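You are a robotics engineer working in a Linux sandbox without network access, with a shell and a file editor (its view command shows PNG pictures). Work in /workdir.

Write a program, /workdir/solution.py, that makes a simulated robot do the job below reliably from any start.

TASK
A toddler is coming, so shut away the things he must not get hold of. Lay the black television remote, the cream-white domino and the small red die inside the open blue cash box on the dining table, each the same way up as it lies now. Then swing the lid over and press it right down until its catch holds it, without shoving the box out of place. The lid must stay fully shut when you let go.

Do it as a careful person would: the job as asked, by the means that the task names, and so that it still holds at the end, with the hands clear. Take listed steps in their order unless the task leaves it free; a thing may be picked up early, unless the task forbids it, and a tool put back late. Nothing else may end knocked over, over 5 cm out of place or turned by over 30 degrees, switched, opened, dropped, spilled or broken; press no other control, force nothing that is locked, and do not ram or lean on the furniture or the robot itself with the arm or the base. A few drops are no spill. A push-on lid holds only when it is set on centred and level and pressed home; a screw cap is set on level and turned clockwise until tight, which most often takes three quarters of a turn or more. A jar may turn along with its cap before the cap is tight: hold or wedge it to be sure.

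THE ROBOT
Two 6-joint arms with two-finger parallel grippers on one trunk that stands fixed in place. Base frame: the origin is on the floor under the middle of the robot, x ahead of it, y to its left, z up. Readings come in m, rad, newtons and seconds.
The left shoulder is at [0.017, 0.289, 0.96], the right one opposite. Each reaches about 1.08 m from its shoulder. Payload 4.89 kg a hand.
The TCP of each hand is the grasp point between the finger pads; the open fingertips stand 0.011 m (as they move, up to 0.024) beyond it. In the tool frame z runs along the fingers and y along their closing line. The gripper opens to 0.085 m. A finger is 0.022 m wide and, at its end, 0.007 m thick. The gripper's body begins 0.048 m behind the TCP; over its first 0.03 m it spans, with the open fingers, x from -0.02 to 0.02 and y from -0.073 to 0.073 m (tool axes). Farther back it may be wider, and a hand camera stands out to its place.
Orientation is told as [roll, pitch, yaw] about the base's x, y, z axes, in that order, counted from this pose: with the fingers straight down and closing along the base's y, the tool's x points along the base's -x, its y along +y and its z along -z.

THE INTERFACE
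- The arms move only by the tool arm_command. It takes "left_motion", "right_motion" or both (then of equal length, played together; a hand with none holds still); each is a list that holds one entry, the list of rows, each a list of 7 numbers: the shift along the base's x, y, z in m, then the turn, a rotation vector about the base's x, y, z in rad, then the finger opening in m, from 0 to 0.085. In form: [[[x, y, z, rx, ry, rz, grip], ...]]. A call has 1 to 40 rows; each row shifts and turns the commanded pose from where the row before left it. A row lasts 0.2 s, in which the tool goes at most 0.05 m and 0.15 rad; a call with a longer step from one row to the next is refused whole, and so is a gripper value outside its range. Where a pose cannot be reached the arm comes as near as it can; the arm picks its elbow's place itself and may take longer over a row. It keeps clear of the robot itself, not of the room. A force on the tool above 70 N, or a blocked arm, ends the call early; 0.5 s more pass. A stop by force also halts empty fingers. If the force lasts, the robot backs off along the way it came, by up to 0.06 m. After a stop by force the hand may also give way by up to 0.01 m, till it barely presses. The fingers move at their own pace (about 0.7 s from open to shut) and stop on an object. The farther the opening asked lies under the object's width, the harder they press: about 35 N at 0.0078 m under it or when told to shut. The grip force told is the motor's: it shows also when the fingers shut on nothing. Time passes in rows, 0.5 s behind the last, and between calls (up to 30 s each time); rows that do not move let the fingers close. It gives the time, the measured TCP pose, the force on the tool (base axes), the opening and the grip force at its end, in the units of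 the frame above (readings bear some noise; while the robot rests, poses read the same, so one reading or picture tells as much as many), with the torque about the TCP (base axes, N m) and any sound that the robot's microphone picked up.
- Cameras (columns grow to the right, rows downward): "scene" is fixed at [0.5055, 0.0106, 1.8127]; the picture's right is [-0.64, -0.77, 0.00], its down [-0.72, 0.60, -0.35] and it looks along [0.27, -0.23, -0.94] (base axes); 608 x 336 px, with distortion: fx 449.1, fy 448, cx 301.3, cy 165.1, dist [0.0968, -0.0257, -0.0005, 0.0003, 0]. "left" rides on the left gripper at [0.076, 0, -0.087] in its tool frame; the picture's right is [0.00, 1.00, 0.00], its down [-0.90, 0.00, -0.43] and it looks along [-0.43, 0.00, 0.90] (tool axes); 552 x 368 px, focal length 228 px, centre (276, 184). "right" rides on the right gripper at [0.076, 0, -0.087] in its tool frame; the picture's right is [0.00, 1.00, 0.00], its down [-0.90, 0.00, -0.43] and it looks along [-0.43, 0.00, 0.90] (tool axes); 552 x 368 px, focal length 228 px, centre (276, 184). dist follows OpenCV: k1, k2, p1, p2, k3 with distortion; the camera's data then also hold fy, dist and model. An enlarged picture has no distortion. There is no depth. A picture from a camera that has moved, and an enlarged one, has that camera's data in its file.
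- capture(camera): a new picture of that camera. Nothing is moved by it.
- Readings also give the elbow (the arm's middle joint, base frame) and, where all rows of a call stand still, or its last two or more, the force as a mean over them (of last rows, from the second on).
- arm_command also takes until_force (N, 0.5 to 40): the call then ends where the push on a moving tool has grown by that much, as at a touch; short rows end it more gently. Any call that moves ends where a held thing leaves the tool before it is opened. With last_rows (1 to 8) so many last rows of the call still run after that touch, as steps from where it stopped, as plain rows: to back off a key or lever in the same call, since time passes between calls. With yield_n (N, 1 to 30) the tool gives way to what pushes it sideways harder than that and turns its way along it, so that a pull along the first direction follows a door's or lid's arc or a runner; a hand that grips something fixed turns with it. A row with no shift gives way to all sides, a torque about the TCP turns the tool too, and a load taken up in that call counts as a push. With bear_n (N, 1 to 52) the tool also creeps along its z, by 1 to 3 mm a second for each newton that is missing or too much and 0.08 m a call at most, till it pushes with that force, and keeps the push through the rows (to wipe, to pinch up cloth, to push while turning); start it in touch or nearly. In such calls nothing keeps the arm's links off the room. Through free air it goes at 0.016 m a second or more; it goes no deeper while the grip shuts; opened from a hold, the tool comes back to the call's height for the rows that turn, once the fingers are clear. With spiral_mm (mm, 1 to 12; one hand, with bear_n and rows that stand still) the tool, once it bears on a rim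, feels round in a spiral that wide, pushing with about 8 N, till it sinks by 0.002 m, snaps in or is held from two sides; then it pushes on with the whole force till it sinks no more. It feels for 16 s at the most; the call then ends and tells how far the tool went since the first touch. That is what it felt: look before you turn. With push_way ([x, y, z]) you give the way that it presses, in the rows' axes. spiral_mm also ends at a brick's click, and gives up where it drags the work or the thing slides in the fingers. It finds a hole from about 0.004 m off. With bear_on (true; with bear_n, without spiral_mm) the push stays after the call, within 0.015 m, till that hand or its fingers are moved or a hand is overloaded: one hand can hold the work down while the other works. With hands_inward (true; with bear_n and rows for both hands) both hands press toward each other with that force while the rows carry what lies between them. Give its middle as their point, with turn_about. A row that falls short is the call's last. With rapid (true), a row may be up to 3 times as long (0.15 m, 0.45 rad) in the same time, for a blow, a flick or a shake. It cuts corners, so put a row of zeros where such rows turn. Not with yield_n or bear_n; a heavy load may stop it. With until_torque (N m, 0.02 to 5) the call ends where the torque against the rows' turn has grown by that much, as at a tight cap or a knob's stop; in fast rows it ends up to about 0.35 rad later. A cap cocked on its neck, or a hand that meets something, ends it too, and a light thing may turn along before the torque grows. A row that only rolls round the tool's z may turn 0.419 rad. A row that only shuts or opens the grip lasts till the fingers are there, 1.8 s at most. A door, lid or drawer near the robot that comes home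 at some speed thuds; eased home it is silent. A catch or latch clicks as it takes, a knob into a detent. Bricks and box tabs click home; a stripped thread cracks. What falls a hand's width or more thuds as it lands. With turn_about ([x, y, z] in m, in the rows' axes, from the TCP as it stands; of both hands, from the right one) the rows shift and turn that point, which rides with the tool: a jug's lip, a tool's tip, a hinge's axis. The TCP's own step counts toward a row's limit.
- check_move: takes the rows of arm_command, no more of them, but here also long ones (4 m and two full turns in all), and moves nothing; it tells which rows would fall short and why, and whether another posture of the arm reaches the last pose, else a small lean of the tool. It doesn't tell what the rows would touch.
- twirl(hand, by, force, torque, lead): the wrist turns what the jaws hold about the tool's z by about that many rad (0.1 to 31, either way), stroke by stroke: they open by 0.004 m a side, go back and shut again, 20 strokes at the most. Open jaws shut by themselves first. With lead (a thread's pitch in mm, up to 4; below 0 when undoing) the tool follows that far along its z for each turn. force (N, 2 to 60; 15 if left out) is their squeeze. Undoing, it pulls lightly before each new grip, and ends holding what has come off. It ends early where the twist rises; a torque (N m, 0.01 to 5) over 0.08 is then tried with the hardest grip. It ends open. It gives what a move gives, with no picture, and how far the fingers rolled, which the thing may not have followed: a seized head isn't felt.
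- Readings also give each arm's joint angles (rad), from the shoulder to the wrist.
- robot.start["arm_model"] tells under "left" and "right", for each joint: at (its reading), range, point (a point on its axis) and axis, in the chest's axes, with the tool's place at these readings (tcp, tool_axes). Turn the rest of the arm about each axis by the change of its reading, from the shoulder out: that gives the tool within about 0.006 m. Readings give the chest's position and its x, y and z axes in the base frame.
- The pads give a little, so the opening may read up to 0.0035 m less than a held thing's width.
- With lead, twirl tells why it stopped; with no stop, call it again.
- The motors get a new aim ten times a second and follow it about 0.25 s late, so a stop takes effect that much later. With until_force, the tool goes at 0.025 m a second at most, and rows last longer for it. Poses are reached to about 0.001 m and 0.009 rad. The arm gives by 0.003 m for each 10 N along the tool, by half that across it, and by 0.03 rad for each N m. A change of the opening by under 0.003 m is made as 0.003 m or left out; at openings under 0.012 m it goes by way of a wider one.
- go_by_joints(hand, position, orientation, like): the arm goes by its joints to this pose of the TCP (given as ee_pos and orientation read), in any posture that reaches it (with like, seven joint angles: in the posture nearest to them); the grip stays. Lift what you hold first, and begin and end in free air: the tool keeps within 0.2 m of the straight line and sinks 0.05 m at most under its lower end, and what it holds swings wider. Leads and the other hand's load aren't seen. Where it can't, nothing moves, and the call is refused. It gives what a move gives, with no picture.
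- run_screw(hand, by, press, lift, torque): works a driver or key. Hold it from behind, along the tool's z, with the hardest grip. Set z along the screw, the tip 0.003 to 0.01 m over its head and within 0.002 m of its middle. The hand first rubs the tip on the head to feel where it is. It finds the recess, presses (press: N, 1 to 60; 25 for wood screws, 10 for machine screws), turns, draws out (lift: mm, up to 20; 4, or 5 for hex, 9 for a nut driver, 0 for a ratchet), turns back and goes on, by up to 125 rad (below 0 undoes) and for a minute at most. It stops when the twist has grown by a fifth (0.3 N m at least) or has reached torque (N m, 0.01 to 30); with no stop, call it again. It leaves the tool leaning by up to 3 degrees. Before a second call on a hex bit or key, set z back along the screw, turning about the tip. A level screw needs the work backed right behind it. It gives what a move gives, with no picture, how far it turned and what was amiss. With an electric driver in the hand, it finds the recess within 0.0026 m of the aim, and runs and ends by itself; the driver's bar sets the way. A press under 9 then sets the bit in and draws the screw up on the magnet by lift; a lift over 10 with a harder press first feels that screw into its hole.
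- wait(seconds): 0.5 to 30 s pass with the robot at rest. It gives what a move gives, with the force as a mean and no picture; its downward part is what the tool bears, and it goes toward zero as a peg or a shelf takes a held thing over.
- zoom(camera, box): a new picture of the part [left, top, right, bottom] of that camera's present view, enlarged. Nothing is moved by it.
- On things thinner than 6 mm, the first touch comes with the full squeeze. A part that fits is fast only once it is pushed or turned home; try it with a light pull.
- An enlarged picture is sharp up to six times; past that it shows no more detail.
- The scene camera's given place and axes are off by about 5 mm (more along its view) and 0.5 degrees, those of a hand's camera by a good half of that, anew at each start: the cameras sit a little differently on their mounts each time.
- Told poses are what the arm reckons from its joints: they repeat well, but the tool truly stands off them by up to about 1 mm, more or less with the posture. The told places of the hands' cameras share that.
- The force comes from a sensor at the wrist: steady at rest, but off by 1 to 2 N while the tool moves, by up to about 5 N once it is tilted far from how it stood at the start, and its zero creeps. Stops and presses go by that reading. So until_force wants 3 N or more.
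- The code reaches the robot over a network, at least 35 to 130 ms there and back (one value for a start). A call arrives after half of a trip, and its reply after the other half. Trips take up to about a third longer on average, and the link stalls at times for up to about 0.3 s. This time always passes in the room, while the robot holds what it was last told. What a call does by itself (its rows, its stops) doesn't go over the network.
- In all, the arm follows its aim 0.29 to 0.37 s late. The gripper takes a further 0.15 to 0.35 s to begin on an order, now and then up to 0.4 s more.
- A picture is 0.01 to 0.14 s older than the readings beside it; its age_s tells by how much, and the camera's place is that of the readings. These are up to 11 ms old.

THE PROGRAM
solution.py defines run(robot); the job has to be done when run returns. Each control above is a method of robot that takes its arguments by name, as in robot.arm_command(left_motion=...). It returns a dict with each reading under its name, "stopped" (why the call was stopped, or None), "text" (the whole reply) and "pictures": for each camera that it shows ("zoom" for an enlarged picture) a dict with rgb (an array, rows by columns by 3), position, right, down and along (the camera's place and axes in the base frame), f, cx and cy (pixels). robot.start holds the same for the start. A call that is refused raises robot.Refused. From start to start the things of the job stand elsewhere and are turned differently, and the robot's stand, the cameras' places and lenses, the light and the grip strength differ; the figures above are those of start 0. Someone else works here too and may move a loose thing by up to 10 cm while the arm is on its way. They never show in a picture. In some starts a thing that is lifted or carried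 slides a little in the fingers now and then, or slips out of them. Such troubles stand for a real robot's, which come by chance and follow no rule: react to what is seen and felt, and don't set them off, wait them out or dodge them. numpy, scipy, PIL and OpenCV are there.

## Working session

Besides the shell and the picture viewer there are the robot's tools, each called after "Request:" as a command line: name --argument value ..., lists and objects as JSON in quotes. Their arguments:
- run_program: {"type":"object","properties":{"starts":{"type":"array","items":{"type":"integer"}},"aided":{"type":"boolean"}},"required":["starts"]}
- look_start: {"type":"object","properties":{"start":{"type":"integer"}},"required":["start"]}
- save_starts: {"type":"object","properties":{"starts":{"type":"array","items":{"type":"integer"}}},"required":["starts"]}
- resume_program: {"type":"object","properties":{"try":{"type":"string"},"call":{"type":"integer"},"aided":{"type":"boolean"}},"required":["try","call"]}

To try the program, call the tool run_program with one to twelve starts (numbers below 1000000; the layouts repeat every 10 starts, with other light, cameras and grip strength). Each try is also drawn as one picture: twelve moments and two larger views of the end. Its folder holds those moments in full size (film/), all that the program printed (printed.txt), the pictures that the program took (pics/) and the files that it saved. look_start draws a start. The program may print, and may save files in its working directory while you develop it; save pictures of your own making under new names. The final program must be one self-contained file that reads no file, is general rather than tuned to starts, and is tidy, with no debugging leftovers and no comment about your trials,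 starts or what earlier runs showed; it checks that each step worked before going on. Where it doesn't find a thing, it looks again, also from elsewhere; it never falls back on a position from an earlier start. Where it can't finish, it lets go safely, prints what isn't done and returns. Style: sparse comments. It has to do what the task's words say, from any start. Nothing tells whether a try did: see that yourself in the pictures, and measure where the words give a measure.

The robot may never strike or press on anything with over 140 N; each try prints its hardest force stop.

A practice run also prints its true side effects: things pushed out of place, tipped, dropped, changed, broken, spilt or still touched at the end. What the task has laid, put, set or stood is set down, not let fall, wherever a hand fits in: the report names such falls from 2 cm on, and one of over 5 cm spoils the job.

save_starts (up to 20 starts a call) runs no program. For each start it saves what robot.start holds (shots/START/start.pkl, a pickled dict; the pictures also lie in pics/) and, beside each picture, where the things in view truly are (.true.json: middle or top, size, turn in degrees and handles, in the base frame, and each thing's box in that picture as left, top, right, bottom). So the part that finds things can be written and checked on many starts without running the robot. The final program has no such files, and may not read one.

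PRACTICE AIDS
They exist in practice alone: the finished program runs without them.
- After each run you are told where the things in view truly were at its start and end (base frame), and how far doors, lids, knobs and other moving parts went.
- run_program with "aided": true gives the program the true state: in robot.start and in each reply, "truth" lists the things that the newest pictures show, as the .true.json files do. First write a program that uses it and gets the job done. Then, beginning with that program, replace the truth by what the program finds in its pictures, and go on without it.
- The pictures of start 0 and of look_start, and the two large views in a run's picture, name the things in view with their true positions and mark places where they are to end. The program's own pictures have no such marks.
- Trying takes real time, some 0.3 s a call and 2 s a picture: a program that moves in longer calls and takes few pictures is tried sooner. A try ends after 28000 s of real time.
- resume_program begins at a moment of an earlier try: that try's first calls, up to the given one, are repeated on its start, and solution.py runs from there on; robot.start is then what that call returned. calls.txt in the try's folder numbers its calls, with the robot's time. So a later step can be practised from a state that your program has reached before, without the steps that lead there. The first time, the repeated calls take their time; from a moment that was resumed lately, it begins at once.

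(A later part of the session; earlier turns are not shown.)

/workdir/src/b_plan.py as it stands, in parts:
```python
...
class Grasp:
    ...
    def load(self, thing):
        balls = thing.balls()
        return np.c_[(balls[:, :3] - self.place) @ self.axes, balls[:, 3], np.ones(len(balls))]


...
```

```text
  up [ 0.0001  0.0004 -0.0003 -0.0045  0.002   0.0066] [ 1.  -2.5  2.2]
  width 0.0159 44.9 [ 1.7 -2.7  2.9]
  lifted 0.0159 [ 1.4 -2.4  2.1] 117.0
  INHAND die [-0.2  0.5  0.1] tilt 0
  slot [-0.058 -0.057  0.004] [ 0.82 -0.13  0.82 -0.7  -0.    1.58] cost 1.31
  over 0.0159 130.6
  INHAND die [-0.8 -0.4 -0.4] tilt 0
  set True [ 0.0003  0.     -0.0001 -0.0018 -0.0041  0.0059] [-0.9  4.5  0. ]
  open 0.0235 [-1.2  4.3 -0.5]
  laid off by [0.0001 0.0005 0.    ] -0.0
lid [ 0.79 -0.23  1.07  0.   -0.35  0.  ] [ 0.8  -0.    0.89 -0.67 -0.38  0.13] [0.053 0.048 0.049 0.052 0.055 0.059 0.064 0.073 0.076 0.076]
False
None None
press [ 0.877 -0.018  0.898  0.    -0.175  0.   ]
  lid -0.0
True 4.099660484813139e-05
[-1.4 -0.8 24.4] None
-0.0 185.5
### 82 arm_command heard: click

start 29: the program ran to its end; ended at 254 s after 126 calls; force stops 0; side effects: none; picture: runs/009_start29/film.png
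truly, at the start (base frame, m): television remote middle [0.819, -0.425, 0.799], turned -94.0 degrees; cash box top [0.88, -0.08, 0.794], turned -180.0 degrees; domino middle [0.915, -0.249, 0.794], turned -104.0 degrees; dice middle [0.914, -0.47, 0.798], turned -68.0 degrees; cash box lid middle [0.88, -0.21, 0.924], turned to 105.0 degrees (shut 0.0, open 105.0); television remote channel up key middle [0.817, -0.46, 0.81], slid to -0.0 (shut 0.0, open 0.002); television remote power key middle [0.815, -0.493, 0.81], slid to -0.0 (shut 0.0, open 0.002); television remote channel down key middle [0.819, -0.427, 0.81], slid to -0.0 (shut 0.0, open 0.002); television remote volume key middle [0.821, -0.394, 0.81], slid to -0.0 (shut 0.0, open 0.002)
truly, at the end (base frame, m): television remote middle [0.867, -0.087, 0.803], turned 180.0 degrees; cash box top [0.88, -0.08, 0.794], turned -180.0 degrees; dice middle [0.921, -0.238, 0.798], turned -39.0 degrees; cash box lid middle [0.88, -0.078, 0.866], turned to -0.0 degrees (shut 0.0, open 105.0); cash box middle [0.88, -0.08, 0.816], turned -180.0 degrees; glass bowl middle [1.11, -0.31, 0.874], turned 180.0 degrees
truly, parts that move: cash box lid turns from 0 (shut) to 105 (open) degrees: 105 at the start, -0 to 105 on the way, -0 at the end; television remote channel up key slides from 0 (shut) to 2 (open) mm: -0 at the start, -0 to -0 on the way, -0 at the end; television remote power key slides from 0 (shut) to 2 (open) mm: -0 at the start, -0 to -0 on the way, -0 at the end; television remote channel down key slides from 0 (shut) to 2 (open) mm: -0 at the start, -0 to -0 on the way, -0 at the end; television remote volume key slides from 0 (shut) to 2 (open) mm: -0 at the start, -0 to -0 on the way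, -0 at the end
HAND remote [ 2.9 -0.   5.7] tilt 4
  slot [-0.014 -0.007  0.004] [ 0.85 -0.09  0.82 -0.   -0.52 -0.  ] cost 0.34
  over 0.046 46.6
  INHAND remote [ 3.1 -0.6  5.8] tilt 4
  set True [-0.0002 -0.0001  0.0054 -0.0032 -0.0084 -0.006 ] [ 0.8 -1.2  2.2]
  open 0.0545 [ 1.2 -1.2  0.5]
  laid off by [ 0.0006 -0.0004  0.    ] 0.0
  slid [-0.03826834 -0.09238795  0.        ] [-0.038 -0.091  0.   ]
domino at [ 0.877 -0.34   0.79 ] grasp [ 0.88 -0.34  0.81  0.04  0.17 -0.24] w 0.048 0.066 cost 0.04 t 0.8
  touch False [ 0.0006 -0.0005 -0.0059  0.0017  0.0073  0.0003] [ 0.1 -0.5  2.8] expected -0.005704254028558297
  up [ 0.0004 -0.0003 -0.0008  0.0017  0.0073  0.0003] [-0.6  0.3 -0.2]
  width 0.048 31.9 [ 0.1  0.2 -0.2]
  lifted 0.048 [-0.1  0.1 -0.4] 96.7
  INHAND domino [ 0.6  0.  -0.1] tilt 0
  slot [-0.047  0.044  0.004] [ 0.83 -0.03  0.82 -0.17  0.    1.57] cost 0.94
  over 0.048 105.0
  INHAND domino [ 1.2  0.  -0.9] tilt 1
  set True [-0.0001  0.0009 -0.0005 -0.0055  0.0002 -0.001 ] [-0.4 -1.2  0.6]
  open 0.056 [ 0.1 -0.7  0. ]
  laid off by [ 0.0003 -0.0003  0.    ] 0.0
die at [ 0.914 -0.47   0.79 ] grasp [ 0.91 -0.46  0.82 -0.65 -0.26  1.95] w 0.016 0.034 cost 0.76 t 0.8
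  MOVED late [ 0.871 -0.501  0.79 ] 127.0
die at [ 0.871 -0.501  0.79 ] grasp [ 0.87 -0.51  0.82  0.67  0.18 -1.31] w 0.016 0.034 cost 0.67 t 0.8
  touch True [-0.0002  0.0002 -0.004   0.0024 -0.0016 -0.0007] [ 0.8  1.3 -0.1] expected -0.0042752621957651196
  up [-0.0001  0.0001 -0.0001  0.001  -0.0042 -0.0015] [-0.4  1.7 -0.4]
  width 0.016 31.7 [0.  1.3 0. ]
  lifted 0.016 [-0.1  0.9 -1.1] 155.1
  INHAND die [-0.3  0.   0.7] tilt 1
  slot [-0.058 -0.057  0.004] [ 0.82 -0.13  0.82 -0.7  -0.    1.58] cost 1.31
  TROUBLE stopped in row 15 (right hand): the held thing left the tool; the commanded pose is now the measured one 0.004 159.5 [ 0.849 -0.339  1.03   0.356 -0.037 -0.422]
  now {'name': 'dice', 'centre': [0.933, -0.212, 0.798], 'size': [0.016, 0.016, 0.016], 'yaw': -44.0, 'tilt': 90, 'foot_top_z': [0.79, 0.806]}
  slid [-0.03826834 -0.09238795  0.        ] [-0.01  -0.017  0.   ]
  slid [-0.03826834 -0.09238795  0.        ] [-0.002 -0.009  0.   ]
lid [ 0.79 -0.23  1.07  0.   -0.35  0.  ] [ 0.8  -0.    0.89 -0.67 -0.38  0.13] [0.053 0.048 0.049 0.052 0.055 0.059 0.064 0.073 0.076 0.076]
False
None None
press [ 0.877 -0.018  0.898  0.    -0.175  0.   ]
  lid -0.0
True 0.00034099660484809835
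[-1.7 -2.2 25. ] None
-0.0 253.6
### 82 arm_command heard: thud
### 115 arm_command heard: click

start 30: the program ran to its end; ended at 250 s after 130 calls; force stops 0; side effects: none; picture: runs/009_start30/film.png
truly, at the start (base frame, m): television remote middle [0.834, -0.303, 0.799], turned -98.0 degrees; cash box top [0.88, -0.08, 0.794], turned 180.0 degrees; domino middle [0.74, -0.222, 0.794], turned -53.0 degrees; dice middle [0.806, -0.426, 0.798], turned 19.0 degrees; cash box lid middle [0.88, -0.21, 0.924], turned to 105.0 degrees (shut 0.0, open 105.0)
truly, at the end (base frame, m): television remote middle [0.866, -0.086, 0.803], turned -180.0 degrees; cash box top [0.88, -0.08, 0.794], turned 180.0 degrees; dice middle [0.817, -0.136, 0.802], turned 180.0 degrees; cash box lid middle [0.88, -0.078, 0.866], turned to -0.0 degrees (shut 0.0, open 105.0); cash box middle [0.88, -0.08, 0.817], turned 180.0 degrees; glass bowl middle [1.11, -0.31, 0.874], turned 180.0 degrees
truly, parts that move: cash box lid turns from 0 (shut) to 105 (open) degrees: 105 at the start, -0 to 105 on the way, -0 at the end; television remote channel down key slides from 0 (shut) to 2 (open) mm: -0 at the start, -0 to 0.1 on the way, -0 at the end; television remote channel up key slides from 0 (shut) to 2 (open) mm: -0 at the start, -0 to -0 on the way, -0 at the end; television remote power key slides from 0 (shut) to 2 (open) mm: -0 at the start, -0 to -0 on the way, -0 at the end; television remote volume key slides from 0 (shut) to 2 (open) mm: -0 at the start, -0 to -0 on the way, -0 at the end
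op_z': [0.79, 0.808]}
  slid [0.04 0.   0.  ] [0.038 0.001 0.   ]
remote at [ 0.871 -0.317  0.79 ] grasp [ 0.87 -0.34  0.82  0.52 -0.03  1.52] w 0.046 0.064 cost 1.02 t 1.1
  touch False [-0.0001  0.0002 -0.0083  0.0016  0.0049  0.0044] [0.6 0.  4.1] expected -0.0073029864006378615
  up [-0.0003  0.0003 -0.0019  0.0016  0.0039  0.0024] [0.2 0.3 1. ]
  width 0.046 19.9 [0.7 0.2 0.6]
  lifted 0.046 [0.3 0.6 0.1] 82.6
  INHAND remote [-1.  -0.  -1.5] tilt 0
  slot [-0.014 -0.006  0.004] [ 0.85 -0.09  0.82 -0.   -0.52 -0.  ] cost 0.32
  over 0.046 91.0
  INHAND remote [-0.9  0.9 -1.6] tilt 0
  set True [-0.0002  0.0001 -0.0022  0.0021 -0.0014  0.0005] [2.3 0.  0.3]
  open 0.0545 [2.3 0.1 0. ]
  laid off by [-0.0003  0.0004  0.    ] 0.0
  slid [-2.22044605e-17 -1.00000000e-01  0.00000000e+00] [ 0.    -0.099  0.   ]
domino at [ 0.74  -0.321  0.79 ] grasp [ 0.74 -0.32  0.81 -0.11  0.14  0.66] w 0.048 0.066 cost 0.09 t 0.7
  touch False [-0.0007  0.0001 -0.0065 -0.0035 -0.0021 -0.0048] [-0.8 -1.   0.7] expected -0.005704254028558297
  up [-0.0009  0.0001 -0.0009 -0.0035 -0.0021 -0.0048] [-0.4 -1.  -0.6]
  width 0.048 19.5 [-0.5 -0.6  0. ]
  lifted 0.048 [-0.2 -0.6  0.5] 137.9
  INHAND domino [-0.3  0.1 -0.9] tilt 1
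  slot [-0.05   0.044  0.004] [ 0.83 -0.03  0.82 -0.17  0.    1.57] cost 0.95
  over 0.048 144.6
  INHAND domino [-1.   0.3 -1.4] tilt 0
  set True [ 0.      0.0002 -0.0007 -0.0055 -0.002  -0.0055] [0.1 0.6 1.2]
  open 0.056 [0.6 0.2 0. ]
  laid off by [0.    0.001 0.   ] 0.0
die at [ 0.806 -0.426  0.79 ] grasp [ 0.81 -0.43  0.82  0.66  0.23 -1.24] w 0.016 0.034 cost 0.65 t 0.9
  touch True [ 0.0005 -0.0003 -0.0052 -0.0025  0.0007  0.0022] [ 1.4 -0.2  2.4] expected -0.0042752621957651196
  up [ 0.0006 -0.0003 -0.0015 -0.0018 -0.0013  0.0015] [0.3 0.  1.8]
  width 0.0159 19.8 [0.4 0.  1.8]
  lifted 0.0159 [ 0.8 -0.6  1.8] 180.0
  INHAND die [ 1.2  0.8 -0.7] tilt 0
  slot [-0.062 -0.056  0.004] [ 0.82 -0.13  0.82 -0.7  -0.    1.57] cost 1.15
  over 0.0159 193.7
  INHAND die [ 0.6 -0.  -1.5] tilt 1
  set True [-0.0002 -0.0003 -0.0015 -0.0018  0.0143 -0.0062] [ 0.  -0.3  0.4]
  open 0.024 [ 0.  -0.1 -0.2]
  laid off by [-0.0007  0.0001  0.    ] -0.0
lid [ 0.79 -0.23  1.07  0.   -0.35  0.  ] [ 0.8  -0.    0.89 -0.67 -0.38  0.13] [0.053 0.048 0.049 0.052 0.055 0.059 0.064 0.073 0.076 0.076]
False
None None
press [ 0.877 -0.018  0.898  0.    -0.175  0.   ]
  lid -0.0
True -0.0011590033951519585
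[-1.4 -1.9 24. ] None
-0.0 249.6
### 119 arm_command heard: click

start 31: the program ran to its end; ended at 221 s after 109 calls; force stops 0; side effects: none; picture: runs/009_start31/film.png
truly, at the start (base frame, m): television remote middle [0.884, -0.318, 0.799], turned -53.0 degrees; cash box top [0.88, -0.03, 0.794], turned -180.0 degrees; domino middle [0.872, -0.171, 0.794], turned -85.0 degrees; dice middle [0.752, -0.197, 0.798], turned 18.0 degrees; cash box lid middle [0.88, -0.16, 0.924], turned to 105.0 degrees (shut 0.0, open 105.0)
truly, at the end (base frame, m): television remote middle [0.861, -0.039, 0.803], turned -180.0 degrees; cash box top [0.88, -0.03, 0.794], turned -180.0 degrees; dice middle [0.822, -0.087, 0.802], turned -173.0 degrees; cash box lid middle [0.88, -0.028, 0.866], turned to -0.0 degrees (shut 0.0, open 105.0); cash box middle [0.88, -0.03, 0.816], turned -180.0 degrees; glass bowl middle [1.11, -0.26, 0.874], turned -180.0 degrees
truly, parts that move: cash box lid turns from 0 (shut) to 105 (open) degrees: 105 at the start, -0 to 105 on the way, -0 at the end; television remote volume key slides from 0 (shut) to 2 (open) mm: -0 at the start, -0 to -0 on the way, -0 at the end; television remote channel down key slides from 0 (shut) to 2 (open) mm: -0 at the start, -0 to -0 on the way, -0 at the end; television remote channel up key slides from 0 (shut) to 2 (open) mm: -0 at the start, -0 to -0 on the way, -0 at the end; television remote power key slides from 0 (shut) to 2 (open) mm: -0 at the start, -0 to -0 on the way, -0 at the end
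.8985872e-18  0.0000000e+00] [-0.033  0.002  0.   ]
remote at [ 0.851 -0.316  0.79 ] grasp [ 0.86 -0.33  0.82  0.4   0.34  2.29] w 0.046 0.064 cost 1.16 t 1.3
  touch False [ 0.0001  0.0002 -0.0076  0.0008 -0.0003 -0.0014] [2.7 2.  3.4] expected -0.0073029864006378615
  up [-0.0001 -0.     -0.0009  0.0018 -0.0015 -0.0009] [ 2.3  1.4 -0.1]
  width 0.046 43.7 [2.3 1.  0.8]
  lifted 0.046 [ 2.2  1.5 -2. ] 49.0
  INHAND remote [-0.7 -0.1 -1.3] tilt 0
  slot [-0.019 -0.01   0.004] [ 0.84 -0.04  0.82 -0.   -0.52 -0.  ] cost 1.40
  over 0.046 60.8
  INHAND remote [ 0.1  0.5 -1.3] tilt 1
  set True [ 0.0002  0.0002 -0.001  -0.0026 -0.0004 -0.005 ] [-0.2 -1.1  0. ]
  open 0.054 [-1.  -1.   0.7]
  laid off by [-0.0005  0.001   0.    ] 0.0
  slid [-2.22044605e-17 -1.00000000e-01  0.00000000e+00] [ 0.  -0.1  0. ]
domino at [ 0.872 -0.271  0.79 ] grasp [ 0.87 -0.27  0.81  0.02 -0.17  0.09] w 0.048 0.066 cost 0.09 t 0.7
  touch False [-0.0004  0.0001 -0.0061 -0.0026  0.0003 -0.0034] [ 0.1 -0.5  1.2] expected -0.005704254028558297
  up [-0.0003 -0.     -0.0017 -0.0026  0.0003 -0.0034] [ 0.  -0.2  0.3]
  width 0.048 43.8 [ 0.2 -0.1  1. ]
  lifted 0.048 [-0.4 -0.2 -0.3] 112.5
  INHAND domino [ 0.4  0.4 -1.6] tilt 0
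  slot [-0.054  0.044  0.004] [ 0.83  0.02  0.82 -0.17 -0.02 -1.43] cost 2.86
  over 0.048 120.4
  INHAND domino [-0.2  0.1 -1.8] tilt 1
  set True [ 0.0002  0.0004 -0.0014  0.0064  0.0011 -0.0015] [-0.4  0.3  1.3]
  open 0.0569 [ 0.  -0.2  0.8]
  laid off by [0.0001 0.0005 0.    ] 0.0
die at [ 0.752 -0.197  0.79 ] grasp [ 0.75 -0.21  0.82  0.75  0.24 -1.26] w 0.016 0.034 cost 0.83 t 0.6
  touch True [ 0.0005 -0.0009 -0.0044  0.0003 -0.0022 -0.0018] [3.  2.4 0.8] expected -0.0042752621957651196
  up [ 0.0004 -0.001  -0.0006 -0.0003 -0.0036 -0.0022] [ 3.2  1.9 -0.4]
  width 0.0161 43.8 [ 2.7  1.9 -0.2]
  lifted 0.0161 [ 2.9  1.8 -1. ] 151.1
  INHAND die [ 1.1 -0.1  0.5] tilt 0
  slot [-0.058 -0.057  0.004] [ 0.82 -0.08  0.82 -0.78 -0.09  1.69] cost 2.86
  over 0.0161 165.5
  INHAND die [ 0.4  0.4 -0.3] tilt 0
  set True [ 0.0003  0.0001 -0.0008 -0.0039  0.0021  0.0007] [-2.1 -0.8  2.2]
  open 0.0236 [-1.8 -0.8  1.2]
  laid off by [0.0001 0.0005 0.    ] 0.0
lid [ 0.78 -0.18  1.07  0.   -0.35  0.  ] [ 0.78  0.05  0.89 -0.67 -0.38  0.13] [0.053 0.048 0.049 0.052 0.055 0.059 0.064 0.073 0.076 0.076]
False
None None
press [ 0.876  0.034  0.898  0.045 -0.169  0.262]
  lid -0.0
True -0.0002590033951519466
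[-1.7 -1.1 24.8] None
-0.0 220.7
### 98 arm_command heard: click

start 32: the program ran to its end; ended at 256 s after 132 calls; force stops 0; side effects: none; picture: runs/009_start32/film.png
truly, at the start (base frame, m): television remote middle [0.741, -0.37, 0.799], turned -45.0 degrees; cash box top [0.88, -0.03, 0.794], turned -180.0 degrees; domino middle [0.943, -0.202, 0.794], turned 93.0 degrees; dice middle [0.978, -0.452, 0.798], turned -130.0 degrees; cash box lid middle [0.88, -0.16, 0.924], turned to 105.0 degrees (shut 0.0, open 105.0)
truly, at the end (base frame, m): television remote middle [0.868, -0.035, 0.803], turned -180.0 degrees; cash box top [0.88, -0.03, 0.794], turned -180.0 degrees; dice middle [0.8, -0.084, 0.802], turned 57.0 degrees; cash box lid middle [0.88, -0.028, 0.866], turned to -0.0 degrees (shut 0.0, open 105.0); cash box middle [0.88, -0.03, 0.816], turned -180.0 degrees; glass bowl middle [1.11, -0.26, 0.874], turned -180.0 degrees
truly, parts that move: cash box lid turns from 0 (shut) to 105 (open) degrees: 105 at the start, -0 to 105 on the way, -0 at the end; television remote volume key slides from 0 (shut) to 2 (open) mm: -0 at the start, -0 to -0 on the way, -0 at the end; television remote channel down key slides from 0 (shut) to 2 (open) mm: -0 at the start, -0 to -0 on the way, -0 at the end; television remote channel up key slides from 0 (shut) to 2 (open) mm: -0 at the start, -0 to -0 on the way, -0 at the end; television remote power key slides from 0 (shut) to 2 (open) mm: -0 at the start, -0 to -0 on the way, -0 at the end
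0.05] w 0.048 0.066 cost 0.10 t 0.6
  touch True [-0.0001  0.0005 -0.0048  0.0004 -0.0055  0.0006] [ 0.1 -0.8  1.3] expected -0.005704254028558297
  up [-0.0001  0.0004  0.0009 -0.0001 -0.0055 -0.0024] [ 0.3 -0.8  0. ]
  width 0.048 37.2 [ 0.3 -0.6  0.5]
  lifted 0.048 [ 0.4 -0.2 -0.4] 94.0
  INHAND domino [0.6 1.  0.6] tilt 1
  slot [-0.055  0.046  0.004] [ 0.82  0.02  0.82 -0.17 -0.02 -1.44] cost 3.43
  over 0.048 101.4
  INHAND domino [ 0.8 -0.9  0.7] tilt 1
  set True [-0.0001  0.0002  0.0015 -0.003   0.0044 -0.0043] [-0.1 -0.5  2.1]
  open 0.057 [ 0.  -0.5  1.3]
  laid off by [-0.0001  0.0005  0.    ] -0.0
die at [ 0.978 -0.452  0.79 ] grasp [ 0.98 -0.45  0.82 -0.06 -0.07  2.44] w 0.016 0.034 cost 0.25 t 0.8
  touch True [-0.0006  0.0003 -0.0034  0.0016  0.0017  0.0015] [0.3 0.  1.8] expected -0.0042752621957651196
  up [-0.0007  0.0003  0.0011  0.0031  0.0004  0.0016] [0.3 0.  0.3]
  width 0.016 36.6 [ 0.4 -0.1  0.1]
  lifted 0.016 [ 0.3 -0.5 -0.5] 137.9
  INHAND die [ 0.4 -0.9  1. ] tilt 0
  slot [-0.07  -0.05   0.004] [ 0.81 -0.08  0.82  0.09 -0.   -1.59] cost 2.21
  TROUBLE stopped in row 15 (right hand): the held thing left the tool; the commanded pose is now the measured one 0.0035 142.3 [ 0.892 -0.25   1.068 -0.023 -0.088  1.396]
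  now {'name': 'dice', 'centre': [0.91, -0.218, 0.798], 'size': [0.016, 0.016, 0.016], 'yaw': -152.0, 'tilt': 90, 'foot_top_z': [0.79, 0.806]}
  slid [-0.03826834 -0.09238795  0.        ] [-0.022 -0.021  0.   ]
die at [ 0.888 -0.239  0.79 ] grasp [ 0.88 -0.24  0.82  0.14 -0.22  0.58] w 0.016 0.034 cost 0.30 t 0.5
  touch True [ 0.0005 -0.     -0.0033 -0.0002 -0.0063 -0.0062] [ 1.1 -0.7  1.2] expected -0.0042752621957651196
  up [ 0.0006  0.0001  0.001  -0.0002 -0.0063 -0.0062] [ 0.9 -0.6 -0.4]
  width 0.016 36.8 [ 1.1 -0.5 -0.5]
  lifted 0.016 [ 0.9 -0.5 -1.1] 189.0
  INHAND die [0.4 0.7 0.6] tilt 90
  slot [-0.079 -0.054  0.004] [ 0.8  -0.08  0.82 -0.22  0.14 -2.15] cost 3.38
  over 0.016 200.9
  INHAND die [ 0.7 -1.1  1.2] tilt 90
  set True [-0.      0.0001  0.0012 -0.0003  0.0017 -0.0046] [-0.3 -1.3  1.9]
  open 0.024 [-0.1 -0.7  0.6]
  laid off by [-0.0007  0.0004  0.    ] 0.0
lid [ 0.78 -0.18  1.07  0.   -0.35  0.  ] [ 0.78  0.05  0.89 -0.67 -0.38  0.13] [0.053 0.048 0.049 0.052 0.055 0.059 0.064 0.073 0.076 0.076]
False
None None
press [ 0.876  0.034  0.898  0.045 -0.169  0.262]
  lid -0.0
True 0.0016409966048480662
[-0.9 -2.6 23.7] None
-0.0 256.1
### 74 arm_command heard: thud
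### 121 arm_command heard: click

start 33: the program ran to its end; ended at 170 s after 89 calls; force stops 0; side effects: none; picture: runs/009_start33/film.png
truly, at the start (base frame, m): television remote middle [0.838, -0.374, 0.799], turned 75.0 degrees; cash box top [0.88, -0.03, 0.794], turned 180.0 degrees; domino middle [0.696, -0.285, 0.794], turned -49.0 degrees; dice middle [0.952, -0.347, 0.798], turned 100.0 degrees; cash box lid middle [0.88, -0.16, 0.924], turned to 105.0 degrees (shut 0.0, open 105.0)
truly, at the end (base frame, m): television remote middle [0.868, -0.035, 0.803], turned 0.0 degrees; cash box top [0.88, -0.03, 0.794], turned 180.0 degrees; domino middle [0.826, 0.014, 0.798], turned 7.0 degrees; dice middle [0.808, -0.085, 0.802], turned -1.0 degrees; cash box lid middle [0.88, -0.028, 0.866], turned to -0.0 degrees (shut 0.0, open 105.0); cash box middle [0.88, -0.03, 0.816], turned 180.0 degrees; glass bowl middle [1.11, -0.26, 0.874], turned 180.0 degrees
truly, parts that move: cash box lid turns from 0 (shut) to 105 (open) degrees: 105 at the start, -0 to 105 on the way, -0 at the end; television remote channel up key slides from 0 (shut) to 2 (open) mm: -0 at the start, -0 to -0 on the way, -0 at the end; television remote volume key slides from 0 (shut) to 2 (open) mm: -0 at the start, -0 to -0 on the way, -0 at the end; television remote power key slides from 0 (shut) to 2 (open) mm: -0 at the start, -0 to -0 on the way, -0 at the end; television remote channel down key slides from 0 (shut) to 2 (open) mm: -0 at the start, -0 to -0 on the way, -0 at the end
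remote at [ 0.838 -0.374  0.79 ] grasp [ 0.83 -0.41  0.82  0.51 -0.14  1.31] w 0.046 0.064 cost 1.60 t 1.6
  touch False [ 0.0002 -0.0005 -0.0069  0.0052 -0.0014  0.    ] [-0.9  1.6  2.5] expected -0.0073029864006378615
  up [ 0.0004  0.0002 -0.0003  0.0041  0.0022 -0.0009] [-0.3  0.9 -0.5]
  width 0.0459 42.0 [-1.5  0.3  1.1]
  lifted 0.0459 [-0.9  1.3 -1.1] 33.6
  INHAND remote [ 0.4  0.2 -0.9] tilt 1
  slot [-0.011 -0.005  0.004] [ 0.83 -0.03  0.82  0.   -0.52  0.  ] cost 0.22
  over 0.0459 41.8
  INHAND remote [ 3.6 -0.2  4.9] tilt 8
  set True [-0.0002 -0.0001  0.017  -0.001  -0.0074  0.0015] [ 1.7 -0.1 -0.2]
  open 0.054 [ 1.1  0.  -0.8]
  laid off by [-0.0008 -0.0001  0.    ] 0.0
domino at [ 0.696 -0.285  0.79 ] grasp [ 0.7  -0.28  0.81 -0.11  0.13  0.72] w 0.048 0.066 cost 0.22 t 0.7
  touch False [-0.0005 -0.0008 -0.0057 -0.0005  0.0015 -0.0036] [ 0.2 -0.4  3.4] expected -0.005704254028558297
  up [-0.0006 -0.0007 -0.0012 -0.0033  0.0017 -0.0034] [-0.1 -0.2  0.2]
  width 0.0481 41.7 [ 0.2 -0.2  0.7]
  lifted 0.0481 [ 0.3 -0.1  0.2] 69.7
  INHAND domino [-1.2 -0.8  1.4] tilt 2
  slot [-0.055  0.045  0.004] [ 0.83  0.02  0.82 -0.17 -0.02  1.71] cost 3.44
  over 0.0481 77.3
  INHAND domino [-0.6 -0.4  5.2] tilt 1
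  set True [-0.     -0.0005  0.0051 -0.0004 -0.0008  0.0042] [ 0.2 -0.3  1.2]
  open 0.057 [ 0.6 -0.7  0.3]
  laid off by [ 0.0005 -0.0007  0.    ] -1.0
die at [ 0.952 -0.347  0.79 ] grasp [ 0.95 -0.35  0.82  0.   -0.    0.17] w 0.016 0.034 cost 0.02 t 0.5
  touch True [-0.0003 -0.0001 -0.0041 -0.0038  0.0044 -0.0005] [-0.3 -0.5  0.9] expected -0.0042752621957651196
  up [-0.0005 -0.0001 -0.0005 -0.0042  0.0064  0.0005] [-0.4 -0.4  0.6]
  width 0.0159 41.8 [ 0.  -0.5  0.4]
  lifted 0.0159 [-0.2 -0.8 -0.3] 107.5
  INHAND die [-0.2  0.  -0.8] tilt 1
  slot [-0.072 -0.055  0.004] [ 0.81 -0.08  0.82  0.   -0.   -1.58] cost 2.72
  over 0.0159 114.8
  INHAND die [-0.   0.6  2.4] tilt 0
  set True [-0.0005  0.0002  0.0029 -0.0021 -0.005   0.0003] [ 0.3 -0.9  0.8]
  open 0.0237 [ 0.  -0.7  0.2]
  laid off by [-0.0005 -0.0005  0.    ] -0.0
lid [ 0.78 -0.18  1.07  0.   -0.35  0.  ] [ 0.78  0.05  0.89 -0.67 -0.38  0.13] [0.053 0.048 0.049 0.052 0.055 0.059 0.064 0.073 0.076 0.076]
False
None None
press [ 0.876  0.034  0.898  0.045 -0.169  0.262]
  lid -0.0
True 0.0005409966048480763
[-1.2 -1.6 24.7] None
-0.0 169.2
### 78 arm_command heard: click

start 34: the program ran to its end; ended at 185 s after 98 calls; force stops 0; side effects: none; picture: runs/009_start34/film.png
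truly, at the start (base frame, m): television remote middle [0.849, -0.306, 0.799], turned 153.0 degrees; cash box top [0.88, -0.03, 0.794], turned -180.0 degrees; domino middle [0.741, -0.186, 0.794], turned 146.0 degrees; dice middle [0.934, -0.401, 0.798], turned -179.0 degrees; cash box lid middle [0.88, -0.16, 0.924], turned to 105.0 degrees (shut 0.0, open 105.0)
truly, at the end (base frame, m): cash box top [0.88, -0.03, 0.794], turned -180.0 degrees; cash box lid middle [0.88, -0.028, 0.866], turned to -0.0 degrees (shut 0.0, open 105.0); cash box middle [0.88, -0.03, 0.816], turned -180.0 degrees; glass bowl middle [1.11, -0.26, 0.874], turned -180.0 degrees
truly, parts that move: cash box lid turns from 0 (shut) to 105 (open) degrees: 105 at the start, -0 to 105 on the way, -0 at the end; television remote power key slides from 0 (shut) to 2 (open) mm: -0 at the start, -0 to -0 on the way, -0 at the end; television remote channel up key slides from 0 (shut) to 2 (open) mm: -0 at the start, -0 to -0 on the way, -0 at the end; television remote channel down key slides from 0 (shut) to 2 (open) mm: -0 at the start, -0 to -0 on the way, -0 at the end; television remote volume key slides from 0 (shut) to 2 (open) mm: -0 at the start, -0 to -0 on the way, -0 at the end
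remote at [ 0.849 -0.306  0.79 ] grasp [ 0.82 -0.29  0.82 -0.24 -0.47 -0.47] w 0.046 0.064 cost 1.81 t 1.3
  touch True [ 0.0003  0.0003 -0.0068 -0.0001  0.0007  0.0027] [-0.2 -0.8  1.6] expected -0.0073029864006378615
  up [ 0.0002  0.0005  0.0002  0.0018 -0.0002  0.0032] [-0.4 -0.7  0.1]
  width 0.0459 43.5 [-0.6 -0.7  0.2]
  lifted 0.0459 [-0.1 -0.5 -0.9] 32.3
  INHAND remote [0.2 0.  0.8] tilt 0
  slot [-0.011 -0.005  0.004] [ 0.83 -0.03  0.82 -0.   -0.52 -0.  ] cost 0.22
  over 0.0459 39.6
  INHAND remote [0.1 0.3 0.4] tilt 0
  set True [ 0.0003 -0.0003  0.0004 -0.0005 -0.0004 -0.0062] [0.4 0.4 0.9]
  open 0.054 [0.1 0.5 0. ]
  laid off by [ 0.0002 -0.0001  0.    ] 0.0
  slid [-2.22044605e-17 -1.00000000e-01  0.00000000e+00] [ 0.    -0.098  0.   ]
domino at [ 0.741 -0.284  0.79 ] grasp [ 0.74 -0.29  0.81  0.14 -0.1   0.98] w 0.048 0.066 cost 0.07 t 0.8
  touch True [-0.0001 -0.0003 -0.0056 -0.0033  0.0015 -0.0034] [-0.5  0.5  0.3] expected -0.005704254028558297
  up [-0.0002 -0.0004 -0.0002 -0.0021  0.0032 -0.0032] [ 0.   0.3 -0.3]
  width 0.0481 42.2 [0.  0.2 0.1]
  lifted 0.0481 [ 0.3  0.6 -0.7] 85.0
  INHAND domino [-0.1  0.1 -0.6] tilt 0
  slot [-0.054  0.045  0.004] [ 0.83  0.02  0.82 -0.17 -0.03 -1.43] cost 3.41
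  over 0.0481 93.5
  INHAND domino [-0.1  0.2  0.3] tilt 0
  set True [ 0.0004  0.0006  0.0002 -0.0006  0.0012  0.0042] [-0.1 -0.3  0.4]
  open 0.057 [ 0.  -0.4  0.7]
  laid off by [0.0004 0.0002 0.    ] -0.0
die at [ 0.934 -0.401  0.79 ] grasp [ 0.93 -0.4   0.82  0.09  0.   -1.55] w 0.016 0.034 cost 0.11 t 0.7
  touch True [ 0.0002 -0.0001 -0.0039 -0.0023 -0.0002 -0.0017] [0.5 0.3 0.8] expected -0.0042752621957651196
  up [-0.     -0.     -0.0002 -0.0002 -0.0022 -0.0017] [ 0.1 -0.1 -0.2]
  width 0.0159 42.9 [ 0.2 -0.2 -0.2]
  lifted 0.0159 [ 0.1  0.2 -0.1] 124.1
  INHAND die [-0.6 -0.2  0.2] tilt 0
  slot [-0.07  -0.05   0.004] [ 0.81 -0.08  0.82  0.09  0.   -1.57] cost 2.15
  over 0.0159 131.1
  INHAND die [-0.3 -0.1 -0.5] tilt 0
  set True [ 0.     -0.0002 -0.0001 -0.0003  0.0052  0.002 ] [0.4 0.6 1.4]
  open 0.0237 [0.  0.2 0.3]
  laid off by [ 0.0006 -0.0004  0.    ] -0.0
lid [ 0.78 -0.18  1.07  0.   -0.35  0.  ] [ 0.78  0.05  0.89 -0.67 -0.38  0.13] [0.053 0.048 0.049 0.052 0.055 0.059 0.064 0.073 0.076 0.076]
False
None None
press [ 0.876  0.034  0.898  0.045 -0.169  0.262]
  lid -0.0
True 0.0006409966048480653
[-1.9 -1.3 24.1] None
-0.0 184.9
### 87 arm_command heard: click

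start 35: the program ran to its end; ended at 191 s after 92 calls; force stops 0; side effects: none; picture: runs/009_start35/film.png
truly, at the start (base frame, m): television remote middle [0.751, -0.285, 0.799], turned 4.0 degrees; cash box top [0.88, -0.03, 0.794], turned -180.0 degrees; domino middle [0.783, -0.375, 0.794], turned -139.0 degrees; dice middle [0.8, -0.431, 0.798], turned 17.0 degrees; cash box lid middle [0.88, -0.16, 0.924], turned to 105.0 degrees (shut 0.0, open 105.0)
truly, at the end (base frame, m): television remote middle [0.87, -0.035, 0.803], turned 180.0 degrees; cash box top [0.88, -0.03, 0.794], turned -180.0 degrees; domino middle [0.826, 0.015, 0.798], turned 8.0 degrees; dice middle [0.811, -0.08, 0.802], turned -91.0 degrees; cash box lid middle [0.88, -0.028, 0.866], turned to -0.0 degrees (shut 0.0, open 105.0); cash box middle [0.88, -0.03, 0.816], turned -180.0 degrees; glass bowl middle [1.11, -0.26, 0.874], turned -180.0 degrees
truly, parts that move: cash box lid turns from 0 (shut) to 105 (open) degrees: 105 at the start, -0 to 105 on the way, -0 at the end; television remote channel up key slides from 0 (shut) to 2 (open) mm: -0 at the start, -0 to -0 on the way, -0 at the end; television remote power key slides from 0 (shut) to 2 (open) mm: -0 at the start, -0 to -0 on the way, -0 at the end; television remote channel down key slides from 0 (shut) to 2 (open) mm: -0 at the start, -0 to -0 on the way, -0 at the end; television remote volume key slides from 0 (shut) to 2 (open) mm: -0 at the start, -0 to -0 on the way, -0 at the end
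remote at [ 0.751 -0.285  0.79 ] grasp [ 0.79 -0.28  0.82 -0.04  0.52  0.07] w 0.046 0.064 cost 1.53 t 1.1
  touch False [ 0.0003 -0.0001 -0.0073 -0.0035 -0.0039  0.0072] [-2.6 -0.8  3.4] expected -0.0073029864006378615
  up [ 0.0003  0.0002 -0.0017 -0.0014 -0.0037  0.0067] [-1.1 -0.6 -0.9]
  width 0.0459 23.9 [-1.9 -0.8 -1.7]
  lifted 0.0459 [-2.3 -0.6 -1.7] 31.3
  INHAND remote [ 0.8 -0.  -1.2] tilt 0
  slot [-0.011 -0.005  0.004] [ 0.83 -0.03  0.82 -0.   -0.52  3.14] cost 0.61
  over 0.0459 45.3
  INHAND remote [ 1.4  0.3 -0.2] tilt 0
  set True [-0.0001  0.0003 -0.0013 -0.0008 -0.0014 -0.0016] [ 1.9 -0.2  0.1]
  open 0.0544 [ 2.2  0.  -0.9]
  laid off by [ 0.0011 -0.0001  0.    ] 0.0
domino at [ 0.783 -0.375  0.79 ] grasp [ 0.78 -0.38  0.81  0.13  0.11 -0.86] w 0.048 0.066 cost 0.07 t 0.8
  touch False [ 0.0003  0.0001 -0.0063  0.0022  0.0027  0.0032] [-0.6  0.7  1.3] expected -0.005704254028558297
  up [ 0.     -0.0001 -0.0008  0.0037  0.004   0.0032] [ 0.1 -0.7  0.1]
  width 0.0481 23.7 [-0.1 -0.6  0.7]
  lifted 0.0481 [-0.4  0.6 -0.3] 85.0
  INHAND domino [-0.3  0.2 -1.1] tilt 0
  slot [-0.054  0.045  0.004] [ 0.83  0.02  0.82 -0.17 -0.02  1.7 ] cost 3.37
  over 0.0481 94.3
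  INHAND domino [-0.2 -0.5 -0.3] tilt 1
  set True [ 0.0002  0.0003 -0.0003 -0.0007  0.0018  0.0009] [ 0.2  0.9 -0.1]
  open 0.0559 [-0.2  0.9 -0.5]
  laid off by [0.0004 0.0004 0.    ] 1.0
die at [ 0.8   -0.431  0.79 ] grasp [ 0.8  -0.43  0.82 -0.03  0.08  0.3 ] w 0.016 0.034 cost 0.01 t 0.8
  touch True [-0.0003 -0.0001 -0.0049 -0.0008 -0.0037 -0.0016] [0.1 0.6 1.3] expected -0.0042752621957651196
  up [-0.0003 -0.0001 -0.0007 -0.0008 -0.0037 -0.0016] [ 0.1  0.7 -0.7]
  width 0.0159 24.0 [ 0.1  0.7 -0.7]
  lifted 0.0159 [ 0.3  0.3 -0.9] 125.9
  INHAND die [ 0.2 -0.1 -0.7] tilt 1
  slot [-0.069 -0.05   0.004] [ 0.81 -0.08  0.82  0.09 -0.   -1.58] cost 2.14
  over 0.0159 134.8
  INHAND die [ 0.1 -0.1 -1.1] tilt 0
  set True [ 0.0004  0.0001 -0.0006 -0.0052  0.0052  0.0012] [0.2 0.3 1.4]
  open 0.0241 [0.3 1.  0.4]
  laid off by [ 0.0003 -0.      0.    ] -0.0
lid [ 0.78 -0.18  1.07  0.   -0.35  0.  ] [ 0.78  0.05  0.89 -0.67 -0.38  0.13] [0.053 0.048 0.049 0.052 0.055 0.059 0.064 0.073 0.076 0.076]
False
None None
press [ 0.876  0.034  0.898  0.045 -0.169  0.262]
  lid -0.0
True 4.099660484813139e-05
[-1.7 -0.8 24.3] None
-0.0 190.3
### 81 arm_command heard: click
```

```bash
cd /workdir && head -12 runs/009_start30/printed.txt | cut -c1-250; head -5 runs/009_start31/printed.txt | cut -c1-250; head -7 runs/009_start29/printed.txt | cut -c1-250; python - <<'E'
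import pickle,cv2,numpy as np
ims=[]
for s in (29,32):
    L=pickle.load(open(f'runs/009_start{s}/log.pkl','rb'))
    for e in L:
        if 'die' in e['tag']:
            d=e['truth']['dice']; print(s,e['tag'],e['pose'].round(3),d['centre'],d['yaw'],d.get('tilt'))
            if e['tag'].endswith('_z') or e['tag'].startswith('slid_'): 
                im=e['pic']['rgb'][...,::-1].copy(); cv2.putText(im,f"{s} {e['tag']}",(5,20),0,0.6,(0,255,0),2); ims.append(im)
while len(ims)%3: ims.append(ims[0]*0)
cv2.imwrite('v/a.png',np.vstack([np.hstack(ims[i:i+3]) for i in range(0,len(ims),3)]))
E
```

```text
remote at [ 0.834 -0.303  0.79 ] grasp [ 0.83 -0.32  0.82  0.52 -0.07  1.43] w 0.046 0.064 cost 1.02 t 0.9
  touch False [ 0.0001 -0.     -0.0081  0.0037  0.0015 -0.0083] [0.4 0.2 1.2] expected -0.0073029864006378615
  up [-0.0004 -0.0005 -0.0015  0.0037  0.0015 -0.0083] [1.8 0.3 0.7]
  width 0.046 19.7 [2.  0.5 0.4]
  TROUBLE stopped in row 6 (right hand): the held thing left the tool; the commanded pose is now the measured one 0.0344 33.4 [ 0.829 -0.338  0.876  0.512 -0.07   1.43 ]
  now {'name': 'television remote', 'centre': [0.833, -0.318, 0.799], 'size': [0.18, 0.046, 0.018], 'yaw': -96.0, 'tilt': 0, 'foot_top_z': [0.79, 0.808]}
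  slid [0.04 0.   0.  ] [0.038 0.001 0.   ]
remote at [ 0.871 -0.317  0.79 ] grasp [ 0.87 -0.34  0.82  0.52 -0.03  1.52] w 0.046 0.064 cost 1.02 t 1.1
  touch False [-0.0001  0.0002 -0.0083  0.0016  0.0049  0.0044] [0.6 0.  4.1] expected -0.0073029864006378615
  up [-0.0003  0.0003 -0.0019  0.0016  0.0039  0.0024] [0.2 0.3 1. ]
  width 0.046 19.9 [0.7 0.2 0.6]
  lifted 0.046 [0.3 0.6 0.1] 82.6
  slid [-4.0000000e-02  4.8985872e-18  0.0000000e+00] [-0.033  0.002  0.   ]
remote at [ 0.851 -0.316  0.79 ] grasp [ 0.86 -0.33  0.82  0.4   0.34  2.29] w 0.046 0.064 cost 1.16 t 1.3
  touch False [ 0.0001  0.0002 -0.0076  0.0008 -0.0003 -0.0014] [2.7 2.  3.4] expected -0.0073029864006378615
  up [-0.0001 -0.     -0.0009  0.0018 -0.0015 -0.0009] [ 2.3  1.4 -0.1]
  width 0.046 43.7 [2.3 1.  0.8]
remote at [ 0.819 -0.425  0.79 ] grasp [ 0.82 -0.45  0.82  0.52 -0.04  1.5 ] w 0.046 0.064 cost 1.02 t 1.3
  touch True [ 0.0003 -0.0003 -0.0069  0.0036  0.0035  0.007 ] [ 0.2  1.1 -0.3] expected -0.0073029864006378615
  up [ 0.0003 -0.0002  0.0007  0.0036  0.0035  0.007 ] [ 0.6  0.9 -0.7]
  width 0.046 31.6 [ 0.5  1.2 -0.3]
  lifted 0.046 [ 0.4  0.8 -2.1] 35.8
  INHAND remote [ 2.9 -0.   5.7] tilt 4
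  slot [-0.014 -0.007  0.004] [ 0.85 -0.09  0.82 -0.   -0.52 -0.  ] cost 0.34
29 far_die [ 0.772 -0.371  1.034  0.087  0.16   0.009] [0.914, -0.47, 0.798] -68.0 0
29 pre_die [ 0.911 -0.462  0.899 -0.645 -0.259  1.953] [0.914, -0.47, 0.798] -68.0 0
29 pre_die_z [ 0.911 -0.462  0.899 -0.645 -0.259  1.953] [0.914, -0.47, 0.798] -68.0 0
29 hover_die [ 0.911 -0.462  0.847 -0.645 -0.258  1.954] [0.871, -0.501, 0.798] -75.0 0
29 pre_die [ 0.873 -0.509  0.899  0.668  0.179 -1.313] [0.871, -0.501, 0.798] -75.0 0
29 pre_die_z [ 0.873 -0.509  0.899  0.668  0.179 -1.313] [0.871, -0.501, 0.798] -75.0 0
29 hover_die [ 0.873 -0.509  0.847  0.675  0.178 -1.31 ] [0.871, -0.501, 0.798] -75.0 0
29 gripped_die [ 0.873 -0.509  0.819  0.675  0.176 -1.31 ] [0.871, -0.501, 0.798] -75.0 0
29 held_die [ 0.873 -0.51   0.879  0.677  0.183 -1.312] [0.871, -0.501, 0.857] -75.0 1
29 slide_die [ 0.912 -0.249  0.869  0.757 -0.435  1.048] [0.933, -0.212, 0.798] -44.0 90
29 slide_die_z [ 0.912 -0.249  0.869  0.757 -0.435  1.048] [0.933, -0.212, 0.798] -44.0 90
29 slid_die [ 0.874 -0.341  0.85   0.75  -0.443  1.04 ] [0.923, -0.229, 0.798] -39.0 0
29 slide_die [ 0.907 -0.257  0.874  0.605 -0.343  1.053] [0.923, -0.229, 0.798] -39.0 0
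29 slide_die_z [ 0.907 -0.257  0.874  0.605 -0.343  1.053] [0.923, -0.229, 0.798] -39.0 0
29 slid_die [ 0.868 -0.35   0.856  0.605 -0.352  1.049] [0.921, -0.238, 0.798] -39.0 0
32 far_die [ 0.772 -0.32   1.033  0.083  0.16   0.009] [0.978, -0.452, 0.798] -130.0 0
32 pre_die [ 0.974 -0.45   0.898 -0.06  -0.069  2.445] [0.978, -0.452, 0.798] -130.0 0
32 pre_die_z [ 0.974 -0.45   0.898 -0.06  -0.069  2.445] [0.978, -0.452, 0.798] -130.0 0
32 hover_die [ 0.975 -0.45   0.846 -0.06  -0.069  2.445] [0.978, -0.452, 0.798] -130.0 0
32 gripped_die [ 0.976 -0.451  0.82  -0.053 -0.066  2.445] [0.978, -0.452, 0.798] -130.0 0
32 held_die [ 0.975 -0.45   0.878 -0.053 -0.066  2.445] [0.977, -0.45, 0.857] -130.0 0
32 slide_die [ 0.899 -0.237  0.88   0.451 -0.259  1.046] [0.91, -0.218, 0.798] -152.0 90
32 slide_die_z [ 0.899 -0.237  0.88   0.451 -0.259  1.046] [0.91, -0.218, 0.798] -152.0 90
32 slid_die [ 0.861 -0.33   0.86   0.452 -0.261  1.047] [0.888, -0.239, 0.798] -147.0 90
32 pre_die [ 0.87  -0.284  0.886  0.145 -0.224  0.58 ] [0.888, -0.239, 0.798] -147.0 90
32 pre_die_z [ 0.87  -0.284  0.886  0.145 -0.224  0.58 ] [0.888, -0.239, 0.798] -147.0 90
32 hover_die [ 0.879 -0.256  0.842  0.147 -0.217  0.579] [0.888, -0.239, 0.798] -147.0 90
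32 gripped_die [ 0.885 -0.241  0.821  0.142 -0.226  0.57 ] [0.888, -0.238, 0.798] -147.0 90
32 held_die [ 0.873 -0.274  0.868  0.14  -0.216  0.579] [0.876, -0.271, 0.846] -147.0 90
32 over_die [ 0.803 -0.081  0.897 -0.221  0.142 -2.143] [0.8, -0.083, 0.874] 57.0 90
32 laid_die [ 0.803 -0.081  0.903 -0.22   0.139 -2.143] [0.8, -0.084, 0.802] 57.0 90
```

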